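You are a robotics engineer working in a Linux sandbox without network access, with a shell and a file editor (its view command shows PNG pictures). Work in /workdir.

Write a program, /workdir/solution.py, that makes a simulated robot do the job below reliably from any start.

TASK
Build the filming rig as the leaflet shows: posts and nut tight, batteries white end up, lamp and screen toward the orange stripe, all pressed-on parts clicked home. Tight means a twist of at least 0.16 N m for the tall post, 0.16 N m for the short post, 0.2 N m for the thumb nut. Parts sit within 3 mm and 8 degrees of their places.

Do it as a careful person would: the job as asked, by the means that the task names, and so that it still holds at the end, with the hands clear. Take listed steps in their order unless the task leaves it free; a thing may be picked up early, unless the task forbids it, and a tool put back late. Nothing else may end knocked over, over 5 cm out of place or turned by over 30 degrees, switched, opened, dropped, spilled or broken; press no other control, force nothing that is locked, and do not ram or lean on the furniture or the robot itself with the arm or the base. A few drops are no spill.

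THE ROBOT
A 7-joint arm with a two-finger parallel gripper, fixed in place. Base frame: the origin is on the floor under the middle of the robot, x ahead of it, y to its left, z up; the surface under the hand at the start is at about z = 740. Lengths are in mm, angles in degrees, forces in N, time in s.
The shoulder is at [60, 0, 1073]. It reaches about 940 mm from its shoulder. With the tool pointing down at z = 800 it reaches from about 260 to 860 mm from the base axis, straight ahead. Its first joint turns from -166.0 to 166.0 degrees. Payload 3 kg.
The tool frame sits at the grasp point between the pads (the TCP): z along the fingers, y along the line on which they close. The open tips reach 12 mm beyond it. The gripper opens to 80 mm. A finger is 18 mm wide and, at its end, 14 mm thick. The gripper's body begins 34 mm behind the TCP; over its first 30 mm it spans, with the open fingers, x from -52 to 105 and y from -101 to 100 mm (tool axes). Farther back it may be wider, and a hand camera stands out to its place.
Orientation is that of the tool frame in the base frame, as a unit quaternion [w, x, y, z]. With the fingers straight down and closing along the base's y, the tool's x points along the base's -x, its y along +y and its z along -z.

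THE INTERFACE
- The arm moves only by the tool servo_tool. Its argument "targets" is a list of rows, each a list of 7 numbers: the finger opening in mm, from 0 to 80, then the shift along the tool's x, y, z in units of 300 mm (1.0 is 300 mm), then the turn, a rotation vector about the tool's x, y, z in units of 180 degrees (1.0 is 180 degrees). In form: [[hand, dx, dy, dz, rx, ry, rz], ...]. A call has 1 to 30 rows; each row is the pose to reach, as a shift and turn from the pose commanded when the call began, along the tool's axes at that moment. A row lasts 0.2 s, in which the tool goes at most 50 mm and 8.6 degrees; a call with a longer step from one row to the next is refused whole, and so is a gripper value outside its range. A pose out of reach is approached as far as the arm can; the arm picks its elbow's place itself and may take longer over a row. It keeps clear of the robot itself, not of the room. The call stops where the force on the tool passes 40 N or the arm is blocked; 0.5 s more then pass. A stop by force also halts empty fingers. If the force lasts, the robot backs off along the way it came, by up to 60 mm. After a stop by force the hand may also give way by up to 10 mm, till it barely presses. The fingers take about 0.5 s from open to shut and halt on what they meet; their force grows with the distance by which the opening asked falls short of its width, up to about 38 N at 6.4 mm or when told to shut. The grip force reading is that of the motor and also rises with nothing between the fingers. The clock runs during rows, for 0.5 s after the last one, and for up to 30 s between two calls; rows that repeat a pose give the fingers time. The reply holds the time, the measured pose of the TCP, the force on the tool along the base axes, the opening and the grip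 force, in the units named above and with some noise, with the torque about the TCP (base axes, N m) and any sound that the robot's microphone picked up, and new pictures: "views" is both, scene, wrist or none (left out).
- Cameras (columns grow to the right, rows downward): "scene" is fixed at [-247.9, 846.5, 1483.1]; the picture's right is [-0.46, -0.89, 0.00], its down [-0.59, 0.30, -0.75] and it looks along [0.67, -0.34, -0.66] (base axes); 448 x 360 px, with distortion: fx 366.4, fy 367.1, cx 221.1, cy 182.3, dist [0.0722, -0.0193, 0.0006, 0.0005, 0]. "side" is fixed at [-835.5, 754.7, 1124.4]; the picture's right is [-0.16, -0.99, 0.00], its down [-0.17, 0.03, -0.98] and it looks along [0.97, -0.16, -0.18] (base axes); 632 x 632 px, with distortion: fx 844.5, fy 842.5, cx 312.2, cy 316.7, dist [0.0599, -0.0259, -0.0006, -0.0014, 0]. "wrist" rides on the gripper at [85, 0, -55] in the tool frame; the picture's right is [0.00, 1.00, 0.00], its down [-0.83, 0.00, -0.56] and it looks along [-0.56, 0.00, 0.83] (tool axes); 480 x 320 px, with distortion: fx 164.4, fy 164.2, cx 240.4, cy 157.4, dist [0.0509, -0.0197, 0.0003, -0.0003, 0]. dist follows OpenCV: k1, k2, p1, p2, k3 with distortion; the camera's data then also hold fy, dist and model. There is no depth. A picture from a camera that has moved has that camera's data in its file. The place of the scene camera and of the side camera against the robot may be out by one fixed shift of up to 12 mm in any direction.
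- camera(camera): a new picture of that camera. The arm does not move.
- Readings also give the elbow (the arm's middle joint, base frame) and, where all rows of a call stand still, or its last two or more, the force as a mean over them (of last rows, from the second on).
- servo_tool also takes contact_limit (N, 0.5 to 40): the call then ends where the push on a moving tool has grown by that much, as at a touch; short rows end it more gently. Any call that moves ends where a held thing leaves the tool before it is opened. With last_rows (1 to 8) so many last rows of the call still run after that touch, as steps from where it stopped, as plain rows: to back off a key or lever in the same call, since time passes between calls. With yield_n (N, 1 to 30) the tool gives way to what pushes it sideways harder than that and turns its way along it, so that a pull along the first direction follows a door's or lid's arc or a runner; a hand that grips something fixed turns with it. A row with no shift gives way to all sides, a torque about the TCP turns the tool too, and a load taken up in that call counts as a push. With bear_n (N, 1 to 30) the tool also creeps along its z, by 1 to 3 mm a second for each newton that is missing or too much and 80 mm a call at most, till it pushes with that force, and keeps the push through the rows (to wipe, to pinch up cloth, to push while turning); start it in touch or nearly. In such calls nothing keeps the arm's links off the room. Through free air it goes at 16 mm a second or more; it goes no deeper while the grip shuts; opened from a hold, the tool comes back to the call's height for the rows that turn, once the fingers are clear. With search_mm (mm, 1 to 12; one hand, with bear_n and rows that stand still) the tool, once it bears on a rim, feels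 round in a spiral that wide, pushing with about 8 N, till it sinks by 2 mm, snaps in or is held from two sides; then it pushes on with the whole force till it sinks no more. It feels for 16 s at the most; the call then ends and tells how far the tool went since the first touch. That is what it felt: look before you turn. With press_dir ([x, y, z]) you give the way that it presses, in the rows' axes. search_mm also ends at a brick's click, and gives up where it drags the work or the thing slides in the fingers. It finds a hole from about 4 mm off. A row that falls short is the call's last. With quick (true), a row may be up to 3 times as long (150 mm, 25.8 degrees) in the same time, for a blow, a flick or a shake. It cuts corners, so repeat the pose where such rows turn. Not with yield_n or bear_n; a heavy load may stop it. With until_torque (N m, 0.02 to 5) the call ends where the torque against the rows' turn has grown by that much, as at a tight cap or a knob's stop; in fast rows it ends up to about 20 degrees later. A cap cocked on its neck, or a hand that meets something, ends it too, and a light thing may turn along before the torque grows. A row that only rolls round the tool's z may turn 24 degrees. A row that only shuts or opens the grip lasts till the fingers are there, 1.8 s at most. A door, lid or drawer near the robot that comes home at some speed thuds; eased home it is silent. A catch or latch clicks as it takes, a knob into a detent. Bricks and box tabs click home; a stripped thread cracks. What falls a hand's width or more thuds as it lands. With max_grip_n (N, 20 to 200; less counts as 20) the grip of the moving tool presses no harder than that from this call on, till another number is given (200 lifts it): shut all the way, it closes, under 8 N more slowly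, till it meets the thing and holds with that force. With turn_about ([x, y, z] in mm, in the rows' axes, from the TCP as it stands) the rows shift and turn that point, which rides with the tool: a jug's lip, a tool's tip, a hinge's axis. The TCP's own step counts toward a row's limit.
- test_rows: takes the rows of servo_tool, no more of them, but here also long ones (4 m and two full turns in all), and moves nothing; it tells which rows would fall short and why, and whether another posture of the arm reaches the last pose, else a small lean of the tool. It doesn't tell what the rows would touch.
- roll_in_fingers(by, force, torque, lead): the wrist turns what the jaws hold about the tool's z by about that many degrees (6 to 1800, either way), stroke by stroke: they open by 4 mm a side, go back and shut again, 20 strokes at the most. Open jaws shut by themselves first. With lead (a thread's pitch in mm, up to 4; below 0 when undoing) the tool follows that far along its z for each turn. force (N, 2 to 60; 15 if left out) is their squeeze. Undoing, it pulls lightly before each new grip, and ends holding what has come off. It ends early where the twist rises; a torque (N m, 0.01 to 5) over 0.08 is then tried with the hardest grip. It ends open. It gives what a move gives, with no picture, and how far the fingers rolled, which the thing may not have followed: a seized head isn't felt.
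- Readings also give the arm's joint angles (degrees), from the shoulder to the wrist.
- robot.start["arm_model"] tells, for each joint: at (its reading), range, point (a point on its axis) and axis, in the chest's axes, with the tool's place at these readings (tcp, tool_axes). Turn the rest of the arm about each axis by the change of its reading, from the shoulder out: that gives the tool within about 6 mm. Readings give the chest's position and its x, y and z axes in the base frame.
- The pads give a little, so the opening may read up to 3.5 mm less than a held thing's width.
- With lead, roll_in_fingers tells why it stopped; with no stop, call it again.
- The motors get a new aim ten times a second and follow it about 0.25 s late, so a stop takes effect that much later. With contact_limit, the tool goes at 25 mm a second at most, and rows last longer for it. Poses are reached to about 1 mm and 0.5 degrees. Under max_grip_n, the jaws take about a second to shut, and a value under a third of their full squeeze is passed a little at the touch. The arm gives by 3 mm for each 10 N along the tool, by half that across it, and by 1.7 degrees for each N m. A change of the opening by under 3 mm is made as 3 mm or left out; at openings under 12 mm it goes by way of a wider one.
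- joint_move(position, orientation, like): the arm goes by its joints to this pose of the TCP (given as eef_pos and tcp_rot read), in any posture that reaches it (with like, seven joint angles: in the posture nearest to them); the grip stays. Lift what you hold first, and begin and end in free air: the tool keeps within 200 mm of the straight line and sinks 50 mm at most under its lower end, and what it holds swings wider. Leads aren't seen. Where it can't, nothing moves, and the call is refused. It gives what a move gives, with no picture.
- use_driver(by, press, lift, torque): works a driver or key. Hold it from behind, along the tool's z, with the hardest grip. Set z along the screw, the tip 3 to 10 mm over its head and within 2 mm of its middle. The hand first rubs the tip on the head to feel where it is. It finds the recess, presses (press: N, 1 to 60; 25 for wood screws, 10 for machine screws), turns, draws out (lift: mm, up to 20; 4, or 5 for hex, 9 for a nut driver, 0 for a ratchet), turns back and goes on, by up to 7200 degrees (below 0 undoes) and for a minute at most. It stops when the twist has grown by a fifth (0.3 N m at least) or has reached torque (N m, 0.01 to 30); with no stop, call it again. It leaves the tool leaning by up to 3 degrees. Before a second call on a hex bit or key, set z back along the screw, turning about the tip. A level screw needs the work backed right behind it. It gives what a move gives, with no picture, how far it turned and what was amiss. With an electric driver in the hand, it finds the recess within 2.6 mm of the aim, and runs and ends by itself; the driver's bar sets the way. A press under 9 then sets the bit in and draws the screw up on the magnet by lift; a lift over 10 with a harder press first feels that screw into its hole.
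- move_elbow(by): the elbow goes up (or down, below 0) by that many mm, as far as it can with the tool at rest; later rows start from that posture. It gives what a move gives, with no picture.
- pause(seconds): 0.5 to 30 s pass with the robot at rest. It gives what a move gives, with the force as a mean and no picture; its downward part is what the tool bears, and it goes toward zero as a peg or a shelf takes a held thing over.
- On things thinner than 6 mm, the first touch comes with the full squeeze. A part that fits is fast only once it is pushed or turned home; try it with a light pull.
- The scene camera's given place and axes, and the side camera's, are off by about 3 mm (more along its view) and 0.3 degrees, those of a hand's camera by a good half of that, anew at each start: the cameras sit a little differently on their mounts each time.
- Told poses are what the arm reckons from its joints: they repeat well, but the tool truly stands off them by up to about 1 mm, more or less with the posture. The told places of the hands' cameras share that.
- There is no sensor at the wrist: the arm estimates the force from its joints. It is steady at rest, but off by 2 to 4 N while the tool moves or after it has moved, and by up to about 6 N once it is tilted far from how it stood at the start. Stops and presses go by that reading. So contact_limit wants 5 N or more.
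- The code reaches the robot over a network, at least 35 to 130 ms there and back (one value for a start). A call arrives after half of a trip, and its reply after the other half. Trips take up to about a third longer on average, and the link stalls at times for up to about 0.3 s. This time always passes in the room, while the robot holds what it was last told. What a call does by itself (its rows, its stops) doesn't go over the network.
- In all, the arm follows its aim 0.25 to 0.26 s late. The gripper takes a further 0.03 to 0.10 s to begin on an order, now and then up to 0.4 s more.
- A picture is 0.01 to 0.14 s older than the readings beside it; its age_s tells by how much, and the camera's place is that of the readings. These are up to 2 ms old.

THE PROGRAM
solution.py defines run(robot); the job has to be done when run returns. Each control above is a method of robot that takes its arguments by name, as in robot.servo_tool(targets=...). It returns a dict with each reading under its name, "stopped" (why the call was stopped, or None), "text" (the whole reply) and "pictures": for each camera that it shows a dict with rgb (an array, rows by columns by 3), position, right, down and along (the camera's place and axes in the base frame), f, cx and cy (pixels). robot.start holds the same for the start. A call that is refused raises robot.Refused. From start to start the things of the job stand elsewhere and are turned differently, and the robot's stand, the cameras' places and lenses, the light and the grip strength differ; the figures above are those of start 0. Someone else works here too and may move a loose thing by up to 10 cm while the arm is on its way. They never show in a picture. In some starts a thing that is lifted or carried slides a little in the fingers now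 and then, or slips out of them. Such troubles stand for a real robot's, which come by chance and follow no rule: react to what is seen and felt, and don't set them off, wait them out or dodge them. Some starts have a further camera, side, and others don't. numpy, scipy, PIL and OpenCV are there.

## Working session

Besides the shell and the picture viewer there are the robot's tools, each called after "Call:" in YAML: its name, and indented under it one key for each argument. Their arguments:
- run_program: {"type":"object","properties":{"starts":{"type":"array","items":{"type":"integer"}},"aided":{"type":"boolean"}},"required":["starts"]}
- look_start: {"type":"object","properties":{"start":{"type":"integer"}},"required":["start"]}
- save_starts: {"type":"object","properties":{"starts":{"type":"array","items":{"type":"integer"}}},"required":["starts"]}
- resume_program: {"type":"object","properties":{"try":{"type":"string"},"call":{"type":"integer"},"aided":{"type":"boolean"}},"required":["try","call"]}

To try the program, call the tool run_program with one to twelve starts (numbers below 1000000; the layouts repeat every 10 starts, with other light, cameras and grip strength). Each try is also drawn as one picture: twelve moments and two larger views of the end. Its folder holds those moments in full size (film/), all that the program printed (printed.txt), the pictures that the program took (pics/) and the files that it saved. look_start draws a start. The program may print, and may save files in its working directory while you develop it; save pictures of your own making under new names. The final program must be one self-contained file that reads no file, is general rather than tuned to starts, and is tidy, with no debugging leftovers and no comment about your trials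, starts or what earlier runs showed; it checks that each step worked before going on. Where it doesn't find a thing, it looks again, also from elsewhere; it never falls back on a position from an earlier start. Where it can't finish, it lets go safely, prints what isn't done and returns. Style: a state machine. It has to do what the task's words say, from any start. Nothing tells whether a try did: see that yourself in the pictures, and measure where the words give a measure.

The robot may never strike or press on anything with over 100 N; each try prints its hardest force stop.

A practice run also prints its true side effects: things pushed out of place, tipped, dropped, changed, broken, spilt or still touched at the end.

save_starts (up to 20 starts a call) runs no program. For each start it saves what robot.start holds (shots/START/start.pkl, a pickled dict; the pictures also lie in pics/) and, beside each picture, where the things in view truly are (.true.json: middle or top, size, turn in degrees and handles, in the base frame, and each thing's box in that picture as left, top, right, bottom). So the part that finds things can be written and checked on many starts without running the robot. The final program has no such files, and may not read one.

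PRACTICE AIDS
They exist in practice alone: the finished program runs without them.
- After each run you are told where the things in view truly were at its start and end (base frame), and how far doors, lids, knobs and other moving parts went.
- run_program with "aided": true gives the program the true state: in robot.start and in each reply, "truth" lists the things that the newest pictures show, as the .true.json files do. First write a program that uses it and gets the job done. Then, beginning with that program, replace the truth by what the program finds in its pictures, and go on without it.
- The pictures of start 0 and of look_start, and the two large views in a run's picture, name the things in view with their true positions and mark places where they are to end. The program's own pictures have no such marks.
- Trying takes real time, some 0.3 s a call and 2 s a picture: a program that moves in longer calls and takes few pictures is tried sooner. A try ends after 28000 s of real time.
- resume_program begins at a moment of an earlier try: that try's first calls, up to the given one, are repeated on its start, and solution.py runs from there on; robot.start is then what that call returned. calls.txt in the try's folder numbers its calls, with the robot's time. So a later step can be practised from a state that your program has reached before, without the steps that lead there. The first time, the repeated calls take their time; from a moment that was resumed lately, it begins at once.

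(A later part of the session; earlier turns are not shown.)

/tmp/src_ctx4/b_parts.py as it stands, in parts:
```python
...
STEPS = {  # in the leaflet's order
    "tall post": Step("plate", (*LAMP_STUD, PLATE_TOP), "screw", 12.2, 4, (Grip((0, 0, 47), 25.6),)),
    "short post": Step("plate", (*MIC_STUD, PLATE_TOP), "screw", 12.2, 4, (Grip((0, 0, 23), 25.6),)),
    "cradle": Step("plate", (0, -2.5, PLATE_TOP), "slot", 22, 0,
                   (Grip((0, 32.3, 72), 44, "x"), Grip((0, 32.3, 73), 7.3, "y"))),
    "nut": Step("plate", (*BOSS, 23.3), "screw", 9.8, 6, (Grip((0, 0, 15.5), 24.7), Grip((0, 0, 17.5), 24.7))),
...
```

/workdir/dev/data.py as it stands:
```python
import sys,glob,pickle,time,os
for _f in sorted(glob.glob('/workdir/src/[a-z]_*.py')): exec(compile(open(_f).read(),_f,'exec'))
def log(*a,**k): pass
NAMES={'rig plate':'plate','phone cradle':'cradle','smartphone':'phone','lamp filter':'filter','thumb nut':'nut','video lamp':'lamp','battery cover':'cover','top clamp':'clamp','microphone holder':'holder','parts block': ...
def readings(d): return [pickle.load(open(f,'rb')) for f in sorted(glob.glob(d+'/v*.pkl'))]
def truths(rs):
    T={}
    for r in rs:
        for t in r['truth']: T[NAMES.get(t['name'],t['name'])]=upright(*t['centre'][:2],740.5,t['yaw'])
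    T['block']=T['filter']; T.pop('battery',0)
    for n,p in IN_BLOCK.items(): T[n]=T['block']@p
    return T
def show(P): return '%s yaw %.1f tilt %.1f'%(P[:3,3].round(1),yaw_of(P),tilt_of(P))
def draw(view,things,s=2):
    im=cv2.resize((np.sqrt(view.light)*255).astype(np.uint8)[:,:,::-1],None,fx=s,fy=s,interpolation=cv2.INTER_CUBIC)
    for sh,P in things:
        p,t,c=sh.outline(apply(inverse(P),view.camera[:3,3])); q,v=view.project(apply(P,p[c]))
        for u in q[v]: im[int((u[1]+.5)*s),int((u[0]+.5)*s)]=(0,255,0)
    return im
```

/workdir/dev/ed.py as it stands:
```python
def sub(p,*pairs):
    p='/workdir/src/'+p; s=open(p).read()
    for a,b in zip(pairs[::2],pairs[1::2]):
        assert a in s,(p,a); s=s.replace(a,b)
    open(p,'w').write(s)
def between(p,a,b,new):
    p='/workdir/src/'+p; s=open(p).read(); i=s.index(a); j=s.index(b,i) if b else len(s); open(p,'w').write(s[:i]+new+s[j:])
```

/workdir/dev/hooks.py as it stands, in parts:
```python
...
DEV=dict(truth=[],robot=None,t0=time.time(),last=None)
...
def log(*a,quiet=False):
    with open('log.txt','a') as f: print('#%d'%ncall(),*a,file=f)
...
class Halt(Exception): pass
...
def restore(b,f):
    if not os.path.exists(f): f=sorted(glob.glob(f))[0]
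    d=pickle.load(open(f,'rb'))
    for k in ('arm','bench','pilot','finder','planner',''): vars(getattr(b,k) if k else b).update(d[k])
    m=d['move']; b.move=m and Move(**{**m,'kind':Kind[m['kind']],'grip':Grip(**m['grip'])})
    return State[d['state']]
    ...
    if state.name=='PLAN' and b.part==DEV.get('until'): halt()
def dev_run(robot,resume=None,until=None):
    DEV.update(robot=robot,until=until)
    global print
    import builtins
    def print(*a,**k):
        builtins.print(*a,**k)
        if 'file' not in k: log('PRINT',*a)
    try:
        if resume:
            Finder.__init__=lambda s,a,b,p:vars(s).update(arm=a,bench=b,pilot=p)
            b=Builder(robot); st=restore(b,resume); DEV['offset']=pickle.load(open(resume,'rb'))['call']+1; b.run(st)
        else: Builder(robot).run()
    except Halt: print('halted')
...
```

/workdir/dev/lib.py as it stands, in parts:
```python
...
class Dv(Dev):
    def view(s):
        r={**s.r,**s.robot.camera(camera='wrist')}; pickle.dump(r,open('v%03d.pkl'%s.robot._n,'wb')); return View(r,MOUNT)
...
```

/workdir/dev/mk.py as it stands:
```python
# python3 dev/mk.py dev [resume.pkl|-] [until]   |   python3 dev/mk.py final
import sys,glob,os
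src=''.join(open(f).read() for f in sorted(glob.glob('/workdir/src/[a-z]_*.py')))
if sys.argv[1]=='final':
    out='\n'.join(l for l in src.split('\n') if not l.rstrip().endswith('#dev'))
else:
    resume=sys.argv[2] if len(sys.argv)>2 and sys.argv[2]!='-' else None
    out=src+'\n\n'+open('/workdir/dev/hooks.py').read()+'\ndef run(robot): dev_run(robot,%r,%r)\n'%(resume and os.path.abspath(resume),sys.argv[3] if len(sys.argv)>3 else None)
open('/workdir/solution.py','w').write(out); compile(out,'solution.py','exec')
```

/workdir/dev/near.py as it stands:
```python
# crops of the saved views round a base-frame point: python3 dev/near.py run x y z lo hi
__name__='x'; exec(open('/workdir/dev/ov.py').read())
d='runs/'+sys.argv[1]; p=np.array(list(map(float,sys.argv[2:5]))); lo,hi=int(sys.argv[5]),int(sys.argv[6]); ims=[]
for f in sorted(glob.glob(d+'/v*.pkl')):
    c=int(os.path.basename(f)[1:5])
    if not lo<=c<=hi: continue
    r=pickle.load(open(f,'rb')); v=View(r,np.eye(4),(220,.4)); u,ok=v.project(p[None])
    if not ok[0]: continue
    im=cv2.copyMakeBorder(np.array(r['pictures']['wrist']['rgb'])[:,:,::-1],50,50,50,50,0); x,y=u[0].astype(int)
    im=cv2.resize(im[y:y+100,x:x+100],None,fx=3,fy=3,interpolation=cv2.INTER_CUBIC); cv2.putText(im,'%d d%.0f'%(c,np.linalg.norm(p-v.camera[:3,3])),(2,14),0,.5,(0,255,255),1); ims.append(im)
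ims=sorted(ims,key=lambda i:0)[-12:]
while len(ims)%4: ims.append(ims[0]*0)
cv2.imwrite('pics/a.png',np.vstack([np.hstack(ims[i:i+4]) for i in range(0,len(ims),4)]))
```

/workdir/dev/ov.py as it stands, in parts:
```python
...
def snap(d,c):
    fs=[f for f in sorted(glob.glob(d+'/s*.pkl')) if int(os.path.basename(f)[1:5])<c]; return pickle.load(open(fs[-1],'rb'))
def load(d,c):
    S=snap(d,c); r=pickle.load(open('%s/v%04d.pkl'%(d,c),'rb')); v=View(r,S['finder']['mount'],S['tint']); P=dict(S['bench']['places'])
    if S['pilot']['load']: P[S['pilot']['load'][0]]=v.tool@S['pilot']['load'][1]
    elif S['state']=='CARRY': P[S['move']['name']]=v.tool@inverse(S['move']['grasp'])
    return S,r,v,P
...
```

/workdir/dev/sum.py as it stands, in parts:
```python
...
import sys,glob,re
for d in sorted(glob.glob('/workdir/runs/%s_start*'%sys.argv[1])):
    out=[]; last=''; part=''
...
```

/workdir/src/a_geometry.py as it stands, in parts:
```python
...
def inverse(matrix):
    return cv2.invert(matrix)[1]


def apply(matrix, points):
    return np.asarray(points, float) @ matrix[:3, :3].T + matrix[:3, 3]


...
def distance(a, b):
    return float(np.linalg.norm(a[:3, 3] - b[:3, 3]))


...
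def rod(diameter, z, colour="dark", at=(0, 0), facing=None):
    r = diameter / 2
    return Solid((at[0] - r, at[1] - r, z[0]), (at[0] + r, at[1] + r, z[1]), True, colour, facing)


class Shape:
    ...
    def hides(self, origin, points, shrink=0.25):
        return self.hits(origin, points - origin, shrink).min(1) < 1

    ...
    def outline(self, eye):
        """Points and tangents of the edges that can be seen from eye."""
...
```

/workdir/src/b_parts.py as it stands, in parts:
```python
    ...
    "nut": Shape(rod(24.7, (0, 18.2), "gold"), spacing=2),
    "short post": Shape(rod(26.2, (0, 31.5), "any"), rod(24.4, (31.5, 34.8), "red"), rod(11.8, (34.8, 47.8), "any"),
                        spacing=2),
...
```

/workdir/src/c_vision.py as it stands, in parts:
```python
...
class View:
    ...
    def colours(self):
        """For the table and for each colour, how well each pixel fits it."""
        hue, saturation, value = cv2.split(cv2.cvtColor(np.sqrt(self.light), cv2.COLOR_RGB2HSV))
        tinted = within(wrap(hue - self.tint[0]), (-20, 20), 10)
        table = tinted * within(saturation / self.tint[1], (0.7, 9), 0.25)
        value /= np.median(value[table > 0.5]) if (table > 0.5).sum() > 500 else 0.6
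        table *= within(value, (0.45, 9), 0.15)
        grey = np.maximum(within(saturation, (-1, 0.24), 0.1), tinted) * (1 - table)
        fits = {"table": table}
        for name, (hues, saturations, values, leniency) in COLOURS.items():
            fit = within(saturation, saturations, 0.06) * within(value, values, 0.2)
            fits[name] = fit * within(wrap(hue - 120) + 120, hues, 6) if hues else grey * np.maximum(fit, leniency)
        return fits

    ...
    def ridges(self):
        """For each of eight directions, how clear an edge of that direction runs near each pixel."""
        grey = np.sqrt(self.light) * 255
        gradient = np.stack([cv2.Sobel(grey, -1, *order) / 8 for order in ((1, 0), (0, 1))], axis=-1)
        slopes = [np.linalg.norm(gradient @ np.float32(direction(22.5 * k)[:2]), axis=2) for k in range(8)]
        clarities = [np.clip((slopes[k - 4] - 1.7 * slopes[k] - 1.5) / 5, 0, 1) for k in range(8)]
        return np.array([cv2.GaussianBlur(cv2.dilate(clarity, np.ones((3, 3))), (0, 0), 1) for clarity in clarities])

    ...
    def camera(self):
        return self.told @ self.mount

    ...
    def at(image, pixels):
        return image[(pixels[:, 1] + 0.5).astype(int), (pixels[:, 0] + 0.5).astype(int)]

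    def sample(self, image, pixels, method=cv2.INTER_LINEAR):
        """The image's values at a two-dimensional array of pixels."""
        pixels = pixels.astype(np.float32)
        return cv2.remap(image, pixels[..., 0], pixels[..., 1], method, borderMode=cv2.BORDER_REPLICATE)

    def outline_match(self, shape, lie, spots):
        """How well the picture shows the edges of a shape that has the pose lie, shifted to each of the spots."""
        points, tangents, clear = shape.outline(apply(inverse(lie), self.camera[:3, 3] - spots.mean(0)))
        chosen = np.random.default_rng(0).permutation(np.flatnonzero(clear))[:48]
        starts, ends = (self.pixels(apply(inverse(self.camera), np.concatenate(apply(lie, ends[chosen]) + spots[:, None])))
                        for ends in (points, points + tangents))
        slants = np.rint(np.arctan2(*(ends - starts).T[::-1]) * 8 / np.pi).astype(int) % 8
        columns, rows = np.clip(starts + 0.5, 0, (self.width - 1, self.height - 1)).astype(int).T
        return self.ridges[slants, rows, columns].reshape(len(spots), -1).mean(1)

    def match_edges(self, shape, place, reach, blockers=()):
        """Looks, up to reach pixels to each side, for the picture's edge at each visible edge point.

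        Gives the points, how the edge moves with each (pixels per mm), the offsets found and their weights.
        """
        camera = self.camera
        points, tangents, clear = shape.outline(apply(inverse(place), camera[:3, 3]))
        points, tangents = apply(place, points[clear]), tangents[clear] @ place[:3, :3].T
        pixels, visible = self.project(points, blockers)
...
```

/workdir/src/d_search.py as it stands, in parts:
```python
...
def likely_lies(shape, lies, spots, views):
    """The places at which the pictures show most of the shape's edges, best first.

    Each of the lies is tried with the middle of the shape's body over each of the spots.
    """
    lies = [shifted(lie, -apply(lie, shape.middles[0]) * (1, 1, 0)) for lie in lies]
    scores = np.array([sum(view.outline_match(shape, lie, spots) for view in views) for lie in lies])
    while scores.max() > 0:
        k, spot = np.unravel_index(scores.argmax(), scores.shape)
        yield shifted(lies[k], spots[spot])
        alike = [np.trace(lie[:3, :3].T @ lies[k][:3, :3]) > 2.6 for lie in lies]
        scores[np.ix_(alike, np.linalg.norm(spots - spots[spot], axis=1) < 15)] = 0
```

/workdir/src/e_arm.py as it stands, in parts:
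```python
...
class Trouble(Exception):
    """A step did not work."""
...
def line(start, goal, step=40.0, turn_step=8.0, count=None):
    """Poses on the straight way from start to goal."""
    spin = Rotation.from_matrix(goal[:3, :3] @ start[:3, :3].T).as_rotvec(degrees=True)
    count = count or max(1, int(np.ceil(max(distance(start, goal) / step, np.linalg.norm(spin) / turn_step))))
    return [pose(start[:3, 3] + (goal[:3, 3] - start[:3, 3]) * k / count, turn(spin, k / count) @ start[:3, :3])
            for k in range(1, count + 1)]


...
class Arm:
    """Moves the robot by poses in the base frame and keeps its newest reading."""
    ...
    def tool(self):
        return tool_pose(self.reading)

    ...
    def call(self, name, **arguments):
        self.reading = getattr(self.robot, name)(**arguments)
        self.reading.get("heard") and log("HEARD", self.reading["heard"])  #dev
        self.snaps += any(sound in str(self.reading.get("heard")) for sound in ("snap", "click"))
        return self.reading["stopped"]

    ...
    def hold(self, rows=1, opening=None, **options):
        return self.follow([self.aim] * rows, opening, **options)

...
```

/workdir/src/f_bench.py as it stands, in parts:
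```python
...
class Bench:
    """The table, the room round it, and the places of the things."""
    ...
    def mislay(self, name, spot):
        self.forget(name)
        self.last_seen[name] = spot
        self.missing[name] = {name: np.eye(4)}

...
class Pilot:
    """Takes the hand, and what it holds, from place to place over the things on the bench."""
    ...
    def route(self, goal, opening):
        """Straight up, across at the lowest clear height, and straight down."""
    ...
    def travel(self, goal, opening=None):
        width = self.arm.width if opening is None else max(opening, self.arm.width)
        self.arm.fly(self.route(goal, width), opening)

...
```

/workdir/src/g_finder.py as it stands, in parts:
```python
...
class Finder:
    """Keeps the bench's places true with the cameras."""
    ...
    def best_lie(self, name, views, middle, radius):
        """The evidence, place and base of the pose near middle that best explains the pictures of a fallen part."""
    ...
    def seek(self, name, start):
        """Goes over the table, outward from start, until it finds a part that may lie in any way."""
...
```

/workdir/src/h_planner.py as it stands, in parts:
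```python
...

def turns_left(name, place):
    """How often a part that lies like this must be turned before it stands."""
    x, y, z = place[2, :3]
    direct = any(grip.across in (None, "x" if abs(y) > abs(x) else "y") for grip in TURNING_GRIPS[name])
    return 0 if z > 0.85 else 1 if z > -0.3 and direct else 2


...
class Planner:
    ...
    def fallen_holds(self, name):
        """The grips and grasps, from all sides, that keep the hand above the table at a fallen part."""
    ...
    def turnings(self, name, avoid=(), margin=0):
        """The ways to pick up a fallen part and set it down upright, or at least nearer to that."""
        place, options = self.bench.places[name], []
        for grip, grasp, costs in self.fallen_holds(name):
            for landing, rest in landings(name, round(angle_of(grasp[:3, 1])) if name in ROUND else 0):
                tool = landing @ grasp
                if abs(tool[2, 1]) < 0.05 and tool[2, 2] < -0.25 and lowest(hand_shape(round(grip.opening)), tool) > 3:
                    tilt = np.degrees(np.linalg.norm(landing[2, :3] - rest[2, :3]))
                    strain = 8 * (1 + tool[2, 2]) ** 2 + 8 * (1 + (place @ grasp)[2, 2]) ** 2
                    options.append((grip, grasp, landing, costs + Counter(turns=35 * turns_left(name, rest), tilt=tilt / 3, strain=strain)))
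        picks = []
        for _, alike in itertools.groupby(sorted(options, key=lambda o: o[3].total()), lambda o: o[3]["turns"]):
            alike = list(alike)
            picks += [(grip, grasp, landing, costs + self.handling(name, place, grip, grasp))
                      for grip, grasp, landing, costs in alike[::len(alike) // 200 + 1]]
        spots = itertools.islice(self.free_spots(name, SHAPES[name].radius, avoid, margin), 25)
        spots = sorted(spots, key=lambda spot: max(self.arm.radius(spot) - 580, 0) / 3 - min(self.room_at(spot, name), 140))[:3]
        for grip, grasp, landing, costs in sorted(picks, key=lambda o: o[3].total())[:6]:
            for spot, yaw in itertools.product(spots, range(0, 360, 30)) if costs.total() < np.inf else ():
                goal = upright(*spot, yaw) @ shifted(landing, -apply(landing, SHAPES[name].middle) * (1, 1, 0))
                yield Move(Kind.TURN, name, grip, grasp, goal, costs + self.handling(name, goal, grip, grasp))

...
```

```bash
cd /workdir && export OMP_NUM_THREADS=1 OPENBLAS_NUM_THREADS=1 && python3 - <<'EOF'
exec(open('dev/ed.py').read())
sub('h_planner.py','''        place, options = self.bench.places[name], []
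        for grip, grasp, costs in self.fallen_holds(name):
''','''        place, holds, options = self.bench.places[name], list(self.fallen_holds(name)), []
        for grip, grasp, costs in sample(holds, 500):
''','''            alike = list(alike)
''','','alike[::len(alike) // 200 + 1]]','sample(list(alike), 200)]',
'''def turns_left(''','''def sample(items, count):
    """At most count of the items, chosen at random."""
    return [items[k] for k in np.random.default_rng().permutation(len(items))[:count]]


def turns_left(''')
s=open('dev/hooks.py').read()
s=s.replace("def dev_run(robot,resume=None,until=None):\n    DEV.update(robot=robot,until=until)\n",'''def gym(spec):
    rng=np.random.default_rng(int.from_bytes(os.urandom(4),'little')); names=[n for n in STEPS if (n in spec.split(',') if spec[0]>'9' else rng.random()<float(spec))]
    names=[n for n in names if n!='phone' or 'phone' in spec]; log('GYM',names); travel=Pilot.travel
    def dropping(self,goal,opening=None):
        if not self.load or self.load[0] not in names: return travel(self,goal,opening)
        n=self.load[0]; names.remove(n); arm=self.arm; way=self.route(goal,arm.width); way=[p for a,b in zip([arm.aim,*way],way) for p in line(a,b,45,8.3) if distance(a,b)>.5 or not np.allclose(a,b,atol=.01)]
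        k=int(rng.integers(0,max(1,min(len(way)-2,10)))); way=(way+way[-1:]*3)[:k+3]; rel=[inverse(arm.aim)@p for p in way]; w=min(arm.width+14,80)
        rows=[[0 if i<k else w,*(r[:3,3]/300).tolist(),*(Rotation.from_matrix(r[:3,:3]).as_rotvec()/np.pi).tolist()] for i,r in enumerate(rel)]
        arm.call('servo_tool',targets=rows); arm.aim=arm.tool; arm.hold(2,w); arm.hold(1,0); log('DROP',n,'row',k,'foot %.0f'%((arm.tool@self.load[1])[2,3]-self.bench.table),'w',arm.width)
        raise Trouble('dropped on purpose')
    Pilot.travel=dropping
def dev_run(robot,resume=None,until=None,drops=None):
    DEV.update(robot=robot,until=until)
    if drops: gym(drops)
''')
s=s.replace("    if not os.path.exists(f): f=sorted(glob.glob(f))[0]\n","")
open('dev/hooks.py','w').write(s)
s=open('dev/mk.py').read()
s=s.replace("dev_run(robot,%r,%r)\\n'%(resume and os.path.abspath(resume),sys.argv[3] if len(sys.argv)>3 else None)","dev_run(robot,%r,%r,%r)\\n'%(resume and os.path.abspath(resume),sys.argv[3] if len(sys.argv)>3 else None,sys.argv[4] if len(sys.argv)>4 else None)")
open('dev/mk.py','w').write(s)
EOF
ls runs/034_start48/s01*; ls runs/034_start42/s030*; python3 dev/mk.py dev runs/034_start48/s0101_RECOVER.pkl cradle
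```

```text
runs/034_start48/s0101_RECOVER.pkl
runs/034_start42/s0303_CARRY.pkl
runs/034_start42/s0305_RECOVER.pkl
```

Call:
resume_program:
  try: "034_start48"
  call: 101
  aided: true

```text
start 48: the program crashed; ended at 306 s after 3 calls; force stops 0; side effects: none; picture: runs/036_start48/film.png
truly, at the start (base frame, mm): rig plate middle [507.0, 581.0, 757.0], turned -39.0 degrees; phone cradle middle [277.0, 845.0, 788.0], turned -39.0 degrees; smartphone middle [792.0, 447.0, 781.0], turned -43.0 degrees; microphone middle [765.0, 345.0, 795.0], turned -43.0 degrees; lamp filter middle [759.0, 412.0, 790.0], turned -43.0 degrees; battery middle [685.0, 420.0, 770.0], turned -43.0 degrees; battery middle [721.0, 386.0, 770.0], turned -43.0 degrees; tall post middle [340.0, 701.0, 776.0], turned 127.0 degrees; short post middle [472.0, 318.0, 764.0], turned 106.0 degrees; thumb nut middle [311.0, 541.0, 749.0], turned 99.0 degrees; video lamp middle [368.0, 794.0, 777.0], turned -49.0 degrees; battery cover middle [269.0, 594.0, 749.0], turned -56.0 degrees; top clamp middle [471.0, 445.0, 751.0], turned -64.0 degrees; microphone holder middle [592.0, 298.0, 762.0], turned -31.0 degrees; windscreen middle [652.0, 335.0, 762.0], turned -62.0 degrees
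truly, at the end (base frame, mm): rig plate middle [507.0, 581.0, 757.0], turned -39.0 degrees; phone cradle middle [277.0, 845.0, 788.0], turned -39.0 degrees; smartphone middle [792.0, 447.0, 781.0], turned -43.0 degrees; microphone middle [765.0, 345.0, 795.0], turned -43.0 degrees; lamp filter middle [759.0, 412.0, 790.0], turned -43.0 degrees; battery middle [685.0, 420.0, 770.0], turned -43.0 degrees; battery middle [721.0, 386.0, 770.0], turned -43.0 degrees; tall post middle [408.0, 674.0, 788.0], turned 119.0 degrees; short post middle [549.0, 349.0, 753.0], turned 26.0 degrees; thumb nut middle [311.0, 541.0, 749.0], turned 99.0 degrees; video lamp middle [368.0, 794.0, 777.0], turned -49.0 degrees; battery cover middle [269.0, 594.0, 749.0], turned -56.0 degrees; top clamp middle [471.0, 445.0, 751.0], turned -64.0 degrees; microphone holder middle [592.0, 298.0, 762.0], turned -31.0 degrees; windscreen middle [652.0, 335.0, 762.0], turned -62.0 degrees; parts block middle [759.0, 412.0, 752.0], turned -43.0 degrees
Traceback (most recent call last):
  File "solution.py", line 2101, in run
    def run(robot): dev_run(robot,'/workdir/runs/034_start48/s0101_RECOVER.pkl','cradle',None)
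                    ~~~~~~~^^^^^^^^^^^^^^^^^^^^^^^^^^^^^^^^^^^^^^^^^^^^^^^^^^^^^^^^^^^^^^^^^^^
  File "solution.py", line 2096, in dev_run
    b=Builder(robot); st=restore(b,resume); DEV['offset']=pickle.load(open(resume,'rb'))['call']+1; b.run(st)
                                                                                                    ~~~~~^^^^
  File "solution.py", line 1721, in run
    state = getattr(self, state.name.lower())()
  File "solution.py", line 1737, in plan
    self.finder.hunt()
    ~~~~~~~~~~~~~~~~^^
  File "solution.py", line 1341, in hunt
    self.seek(name, bench.last_seen.get(name, self.arm.shoulder + direction(self.bearing) * 680))
    ~~~~~~~~~^^^^^^^^^^^^^^^^^^^^^^^^^^^^^^^^^^^^^^^^^^^^^^^^^^^^^^^^^^^^^^^^^^^^^^^^^^^^^^^^^^^^
  File "solution.py", line 1291, in seek
    tiles = [tile for tile in tiles if bench.is_open(tile + 50 * np.array([X, -X, Y, -Y])).any()]
                                       ~~~~~~~~~~~~~^^^^^^^^^^^^^^^^^^^^^^^^^^^^^^^^^^^^^^
  File "solution.py", line 996, in is_open
    inside = (depth_in(self.rim, points) > -10) & (np.abs(np.hypot(*(points - self.shoulder)[:, :2].T) - 640) < 400)
              ~~~~~~~~^^^^^^^^^^^^^^^^^^
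  File "solution.py", line 961, in depth_in
    return -(points[:, :2] @ sides[:, :2].T + sides[:, 2]).max(1)
                             ~~~~~^^^^^^^
TypeError: 'NoneType' object is not subscriptable
```

```bash
cd /workdir && sed -i "s/^    m=d\['move'\]; b.move=m and/    if b.bench.rim is None: b.bench.rim=b.bench.walls\n    m=d['move']; b.move=m and/" dev/hooks.py && python3 dev/mk.py dev runs/034_start48/s0101_RECOVER.pkl cradle && cat > dev/seek.py <<'EOF'
# offline smoke test of best_lie on a saved view list: python3 dev/seek.py run name x y radius call...
__name__='x'; exec(open('/workdir/dev/ov.py').read()); exec(open('/workdir/dev/hooks.py').read())
def log(*a): print(*a)
def finder(d,c):
    S=snap(d,c); b=Bench(S['bench']['shoulder']); vars(b).update(S['bench']); b.rim=b.walls if b.rim is None else b.rim
    arm=Arm.__new__(Arm); arm.shoulder=b.shoulder; F=Finder.__new__(Finder); vars(F).update(S['finder'],arm=arm,bench=b,pilot=None); return F
if len(sys.argv)>5:
    d='runs/'+sys.argv[1]; n=sys.argv[2]; cs=list(map(int,sys.argv[6:])); F=finder(d,cs[0]); L=[load(d,c) for c in cs]; DEV['truth']=[t for l in L for t in l[1]['truth']]
    mid=np.array([float(sys.argv[3]),float(sys.argv[4]),750]); F.bench.mislay(n,mid); t=time.time(); e,P,base=F.best_lie(n,[l[2] for l in L],mid,float(sys.argv[5])); print('%.1fs'%(time.time()-t))
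EOF
python3 dev/seek.py 034_start48 "short post" 520 350 135 13 15 37 39; python3 dev/seek.py 034_start45 cradle 220 800 135 13 15 29 33
```

```text
Traceback (most recent call last):
  File "/workdir/dev/seek.py", line 9, in <module>
    mid=np.array([float(sys.argv[3]),float(sys.argv[4]),750]); F.bench.mislay(n,mid); t=time.time(); e,P,base=F.best_lie(n,[l[2] for l in L],mid,float(sys.argv[5])); print('%.1fs'%(time.time()-t))
                                                                                                              ~~~~~~~~~~^^^^^^^^^^^^^^^^^^^^^^^^^^^^^^^^^^^^^^^^^^^^
  File "/workdir/src/g_finder.py", line 127, in best_lie
    spots = bench.surface(spots)
  File "/workdir/src/f_bench.py", line 89, in surface
    return sky + rays * np.min(shares, axis=0, initial=1)[:, None]
                        ~~~~~~~~~~~~~~~~~~~~~~~~~~~~~~~~~^^^^^^^^^
IndexError: invalid index to scalar variable.
Traceback (most recent call last):
  File "/workdir/dev/seek.py", line 9, in <module>
    mid=np.array([float(sys.argv[3]),float(sys.argv[4]),750]); F.bench.mislay(n,mid); t=time.time(); e,P,base=F.best_lie(n,[l[2] for l in L],mid,float(sys.argv[5])); print('%.1fs'%(time.time()-t))
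                                                                                                              ~~~~~~~~~~^^^^^^^^^^^^^^^^^^^^^^^^^^^^^^^^^^^^^^^^^^^^
  File "/workdir/src/g_finder.py", line 127, in best_lie
    spots = bench.surface(spots)
  File "/workdir/src/f_bench.py", line 89, in surface
    return sky + rays * np.min(shares, axis=0, initial=1)[:, None]
                        ~~~~~~~~~~~~~~~~~~~~~~~~~~~~~~~~~^^^^^^^^^
IndexError: invalid index to scalar variable.
```

```bash
cd /workdir && export OMP_NUM_THREADS=1 OPENBLAS_NUM_THREADS=1 && sed -i 's/np.min(shares, axis=0, initial=1)\[:, None\]/np.min([np.ones(len(points)), *shares], axis=0)[:, None]/' src/f_bench.py && sed -i 's/F=finder(d,cs\[0\]); L=\[load(d,c) for c in cs\]/F=finder(d,max(cs[0],47)); L=[load(d,c) for c in cs]; [setattr(l[2],"mount",F.mount) for l in L]/' dev/seek.py && python3 dev/seek.py 034_start48 "short post" 520 350 135 13 15 37 39; python3 dev/seek.py 034_start45 cradle 220 800 135 13 15 29 33;  python3 dev/mk.py dev runs/034_start48/s0101_RECOVER.pkl cradle
```

```text
lie short post 1957 0.00 0.00 0.00 0.00 0.00 0.00 0.00 0.00 0.00 0.00 0.00 0.00 => 0.00 up(0.00 1.00 -0.00) at(569 454 765)  ERR(97.1 135.5 1.0 t0/90)
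6.7s
lie cradle 555 0.50 0.21 0.13 0.17 0.11 0.07 0.07 0.13 0.14 0.14 0.08 0.12 0.10 0.07 0.15 0.09 0.18 0.13 0.13 0.12 => 0.50 up(0.00 -0.00 1.00) at(192 822 788)  ERR(-0.9 0.2 0.4 y0.3)
8.8s
```

Call:
resume_program:
  try: "034_start48"
  call: 101
  aided: true

```text
start 48: the program ran to its end; ended at 585 s after 93 calls; force stops 0; side effects: none; picture: runs/037_start48/film.png
truly, at the start (base frame, mm): rig plate middle [507.0, 581.0, 757.0], turned -39.0 degrees; phone cradle middle [277.0, 845.0, 788.0], turned -39.0 degrees; smartphone middle [792.0, 447.0, 781.0], turned -43.0 degrees; microphone middle [765.0, 345.0, 795.0], turned -43.0 degrees; lamp filter middle [759.0, 412.0, 790.0], turned -43.0 degrees; battery middle [685.0, 420.0, 770.0], turned -43.0 degrees; battery middle [721.0, 386.0, 770.0], turned -43.0 degrees; tall post middle [340.0, 701.0, 776.0], turned 127.0 degrees; short post middle [472.0, 318.0, 764.0], turned 106.0 degrees; thumb nut middle [311.0, 541.0, 749.0], turned 99.0 degrees; video lamp middle [368.0, 794.0, 777.0], turned -49.0 degrees; battery cover middle [269.0, 594.0, 749.0], turned -56.0 degrees; top clamp middle [471.0, 445.0, 751.0], turned -64.0 degrees; microphone holder middle [592.0, 298.0, 762.0], turned -31.0 degrees; windscreen middle [652.0, 335.0, 762.0], turned -62.0 degrees
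truly, at the end (base frame, mm): rig plate middle [507.0, 581.0, 757.0], turned -39.0 degrees; phone cradle middle [277.0, 845.0, 788.0], turned -39.0 degrees; smartphone middle [792.0, 447.0, 781.0], turned -43.0 degrees; microphone middle [765.0, 345.0, 795.0], turned -43.0 degrees; lamp filter middle [759.0, 412.0, 790.0], turned -43.0 degrees; battery middle [685.0, 420.0, 770.0], turned -43.0 degrees; battery middle [721.0, 386.0, 770.0], turned -43.0 degrees; tall post middle [408.0, 674.0, 788.0], turned 119.0 degrees; short post middle [618.0, 504.0, 775.0], turned 39.0 degrees; thumb nut middle [311.0, 541.0, 749.0], turned 99.0 degrees; video lamp middle [368.0, 794.0, 777.0], turned -49.0 degrees; battery cover middle [269.0, 594.0, 749.0], turned -56.0 degrees; top clamp middle [471.0, 445.0, 751.0], turned -64.0 degrees; microphone holder middle [592.0, 298.0, 762.0], turned -31.0 degrees; windscreen middle [652.0, 335.0, 762.0], turned -62.0 degrees; parts block middle [759.0, 412.0, 752.0], turned -43.0 degrees
halted
```

```bash
cd /workdir && cut -c1-200 runs/037_start48/log.txt | head -30; python3 dev/near.py 034_start48 472 318 764 13 39
```

```text
#102 == RECOVER short post real 0s sim 301
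#105 == PLAN short post real 2s sim 306
#113 lie short post 1207 0.00 0.00 0.00 0.00 0.34 0.21 0.00 0.00 0.00 0.00 0.19 0.00 0.00 0.00 0.00 => 0.34 up(-0.00 1.00 -0.00) at(550 348 754)  ERR(0.7 -0.7 0.8 t90/90)
#121 lie short post 93 0.20 0.03 0.03 0.04 0.27 0.16 0.07 0.08 0.16 0.06 0.15 0.00 => 0.27 up(-0.00 1.00 -0.00) at(550 348 754)  ERR(0.7 -1.1 0.8 t90/90)
#121 MOVE TURN short post (0, 0, 16) lean 60 {'grip': 5, 'tilt': 3, 'lean': 14}
#124 refit short post s0.71 n86 c0.79 d(-0.2 0.2 0.0|-0.0 -0.0 0.3) ERR(0.7 -0.8 0.8 t90/90)
#130 gripped 24.4 [-0.   0.7  0.6] [-1. -0.  0.]
#134 held short post s0.70 n78 c0.85 d(-0.2 -0.2 0.5|0.0 1.4 -0.1) s0 0.70 w24.4 ERR(1.0 0.3 0.7 t8/8)
#151 lie short post 75 0.57 0.02 0.02 0.03 0.15 0.03 0.00 0.03 0.06 0.12 0.02 0.12 => 0.57 up(0.00 0.00 1.00) at(520 147 765)  ERR(1.0 -0.4 0.7)
#151 == PLAN short post real 44s sim 397
#151 MOVE MOUNT short post (0, 0, 23) lean 0 {}
#153 refit short post s0.52 n170 c0.97 d(0.5 0.3 -0.0|0.0 0.0 -0.0) ERR(1.4 -0.2 0.7)
#157 gripped 25.4 [0.3 0.2 0.2] [-1. -2.  2.]
#160 held short post s0.65 n80 c0.97 d(-1.6 -0.1 0.7|0.0 3.0 0.0) s0 0.45 w25.4 ERR(1.3 -0.2 0.8)
#160 SLID short post ERR(2.7 0.8 0.1 t0/3)
#160 refit plate s0.60 n179 c0.75 d(-0.2 0.1 -0.0|-0.0 0.0 0.1) ERR(0.5 -0.7 1.8 y-0.3)
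#166 lowered [ 0.6 -0.4  0.3] [2. 2. 2.]
#183 wound 1050 0.22 12.0 True
#185 wound 1082 0.36 21.0 True
#187 wound 1082 0.36 20.0 True
#189 wound 1082 0.25 0.0 True
#195 refit plate s0.63 n888 c0.77 d(0.1 0.1 -0.0|0.0 -0.0 0.1) ERR(0.6 -0.6 1.8 y-0.2)
#195 CHECK short post s0.54 n306 c0.98 d(0.0 -0.1 -0.1|0.0 -0.0 -0.0) ERR(0.9 -0.8 0.8)
#195 == PLAN cradle real 118s sim 585
#195 PRINT halted
```

View /workdir/runs/037_start48/film.png

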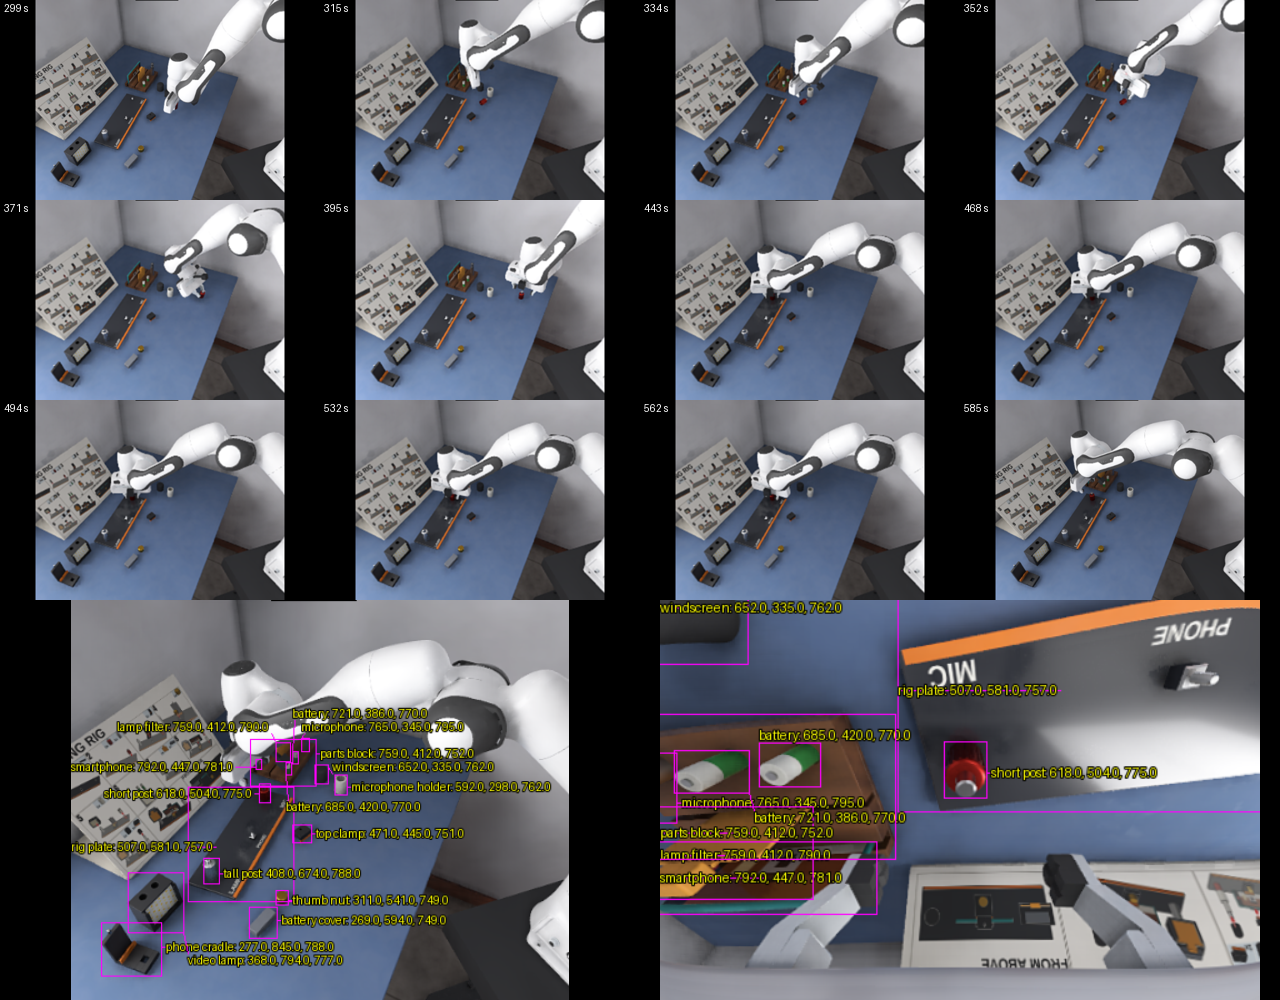

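```bash
cd /workdir && export OMP_NUM_THREADS=1 OPENBLAS_NUM_THREADS=1 && python3 - <<'EOF'
exec(open('dev/ed.py').read())
between('c_vision.py','    def outline_match(self, shape, lie, spots):','    def match_edges(','''    def likeness(self, shape, lie, spots):
        """How well the picture shows the edges and the colours of a shape with the pose lie, shifted to each spot."""
        eye, random = apply(inverse(lie), self.camera[:3, 3] - spots.mean(0)), np.random.default_rng(0)

        def pixels_of(points):
            pixels = self.pixels(apply(inverse(self.camera), np.concatenate(apply(lie, points) + spots[:, None])))
            return np.clip(pixels, 0, (self.width - 1, self.height - 1))

        points, tangents, clear = shape.outline(eye)
        chosen = random.permutation(np.flatnonzero(clear))[:40]
        starts, ends = pixels_of(points[chosen]), pixels_of(points[chosen] + tangents[chosen])
        slants = np.rint(np.arctan2(*(ends - starts).T[::-1]) * 8 / np.pi).astype(int) % 8
        edges = self.ridges[slants, *np.rint(starts).astype(int).T[::-1]].reshape(len(spots), -1).mean(1)
        points, colours = shape.faces
        clear = ~shape.hides(eye, points, 0.05)
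        fits = [self.at(self.colours[colour], pixels_of(random.permutation(points[clear & (colours == colour)])[:10]))
                for colour in set(colours[clear])]
        return edges, np.mean([fit.reshape(len(spots), -1).mean(1) for fit in fits], axis=0)

''')
sub('c_vision.py','''        fits = {"table": table}
''','''        fits = {"table": table, "any": 1 - table}
''')
sub('d_search.py','''    scores = np.array([sum(view.outline_match(shape, lie, spots) for view in views) for lie in lies])
''','''    edges, colours = np.mean([[view.likeness(shape, lie, spots) for lie in lies] for view in views], axis=0).transpose(1, 0, 2)
    scores = edges * colours
''')
sub('b_parts.py','rod(26.2, (0, 31.5), "any"), rod(24.4, (31.5, 34.8), "red")','rod(26.2, (0, 31.5), "red"), rod(24.4, (31.5, 34.8), "red")')
EOF
python3 --version; python3 dev/seek.py 034_start48 "short post" 520 350 135 13 15 37 39; python3 dev/seek.py 034_start45 cradle 220 800 135 13 15 29 33;  python3 dev/seek.py 037_start48 "short post" 570 430 135 107 109 111 113; python3 dev/seek.py 037_start48 "short post" 550 348 40 115 117 119 121;  (python3 dev/det.py 034_start4{0,2,3} > /tmp/a.txt 2>&1 &  python3 dev/det.py 034_start4{6,8,9} > /tmp/b.txt 2>&1; wait); cat /tmp/a.txt /tmp/b.txt | grep -o "short[^|]*"
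```

```text
Python 3.13.15
lie short post 1957 0.00 0.51 0.00 0.00 0.00 0.00 0.00 0.00 0.00 0.39 0.00 0.00 => 0.51 up(0.00 0.00 1.00) at(474 318 765)  ERR(1.7 0.1 0.7)
6.5s
lie cradle 555 0.50 0.23 0.19 0.17 0.15 0.07 0.13 0.11 0.13 0.17 0.15 0.13 0.14 0.11 0.14 0.09 0.14 0.13 0.13 0.12 => 0.50 up(0.00 -0.00 1.00) at(192 822 788)  ERR(-0.9 0.2 0.4 y0.3)
8.7s
lie short post 1156 0.17 0.00 0.18 0.00 0.44 0.17 0.00 0.00 0.21 0.23 0.00 0.06 0.00 0.00 0.00 => 0.44 up(0.00 1.00 0.00) at(550 348 754)  ERR(0.8 -0.6 0.8 t90/90)
4.9s
lie short post 92 0.12 0.05 0.02 0.04 0.39 0.11 0.09 0.08 0.11 0.06 0.05 0.03 => 0.39 up(-0.00 1.00 -0.00) at(550 348 754)  ERR(0.7 -1.1 0.8 t90/90)
2.9s
short .42#0 
short .47#0 
short .40#0 
short .47#0 
short .44#0 
short .43#0 
```

```bash
cd /workdir && python3 dev/mk.py dev - - 0.4 && cat > dev/gym.py <<'EOF'
# the recoveries of a batch: python3 dev/gym.py 038 [start...]
import sys,glob,re
for d in sorted(glob.glob('/workdir/runs/%s_start*'%sys.argv[1])):
    if sys.argv[2:] and d.split('start')[1] not in sys.argv[2:]: continue
    L=open(d+'/log.txt').read().split('\n'); print('---',d.split('/')[-1],[l for l in L if '==' in l][-1:]); on=False; prev=None
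    for l in L:
        w=l.split(' ')
        if len(w)<2: continue
        k=w[1]
        if k=='PRINT' and 'purpose' not in l or k=='DROP':
            on=True
            if w[1:]!=prev: print(l[:120])
            prev=w[1:]
        elif k=='CHECK': on=False
        elif k=='lie':
            e=sorted(map(float,re.findall(r' (\d\.\d\d)',l.split('=>')[0])))[::-1]; print('  ',w[0],'lie',w[2],'2nd %.2f'%(e+[0,0])[1],l.split('=>')[1].replace('0.00','0').replace('1.00','1').replace('  ',' '))
        elif on and k=='MOVE': print('  ',l.split('{')[0][:70])
        elif k=='SLID' and on: print('  ',l[:80])
EOF
```

```text
(no output)
```

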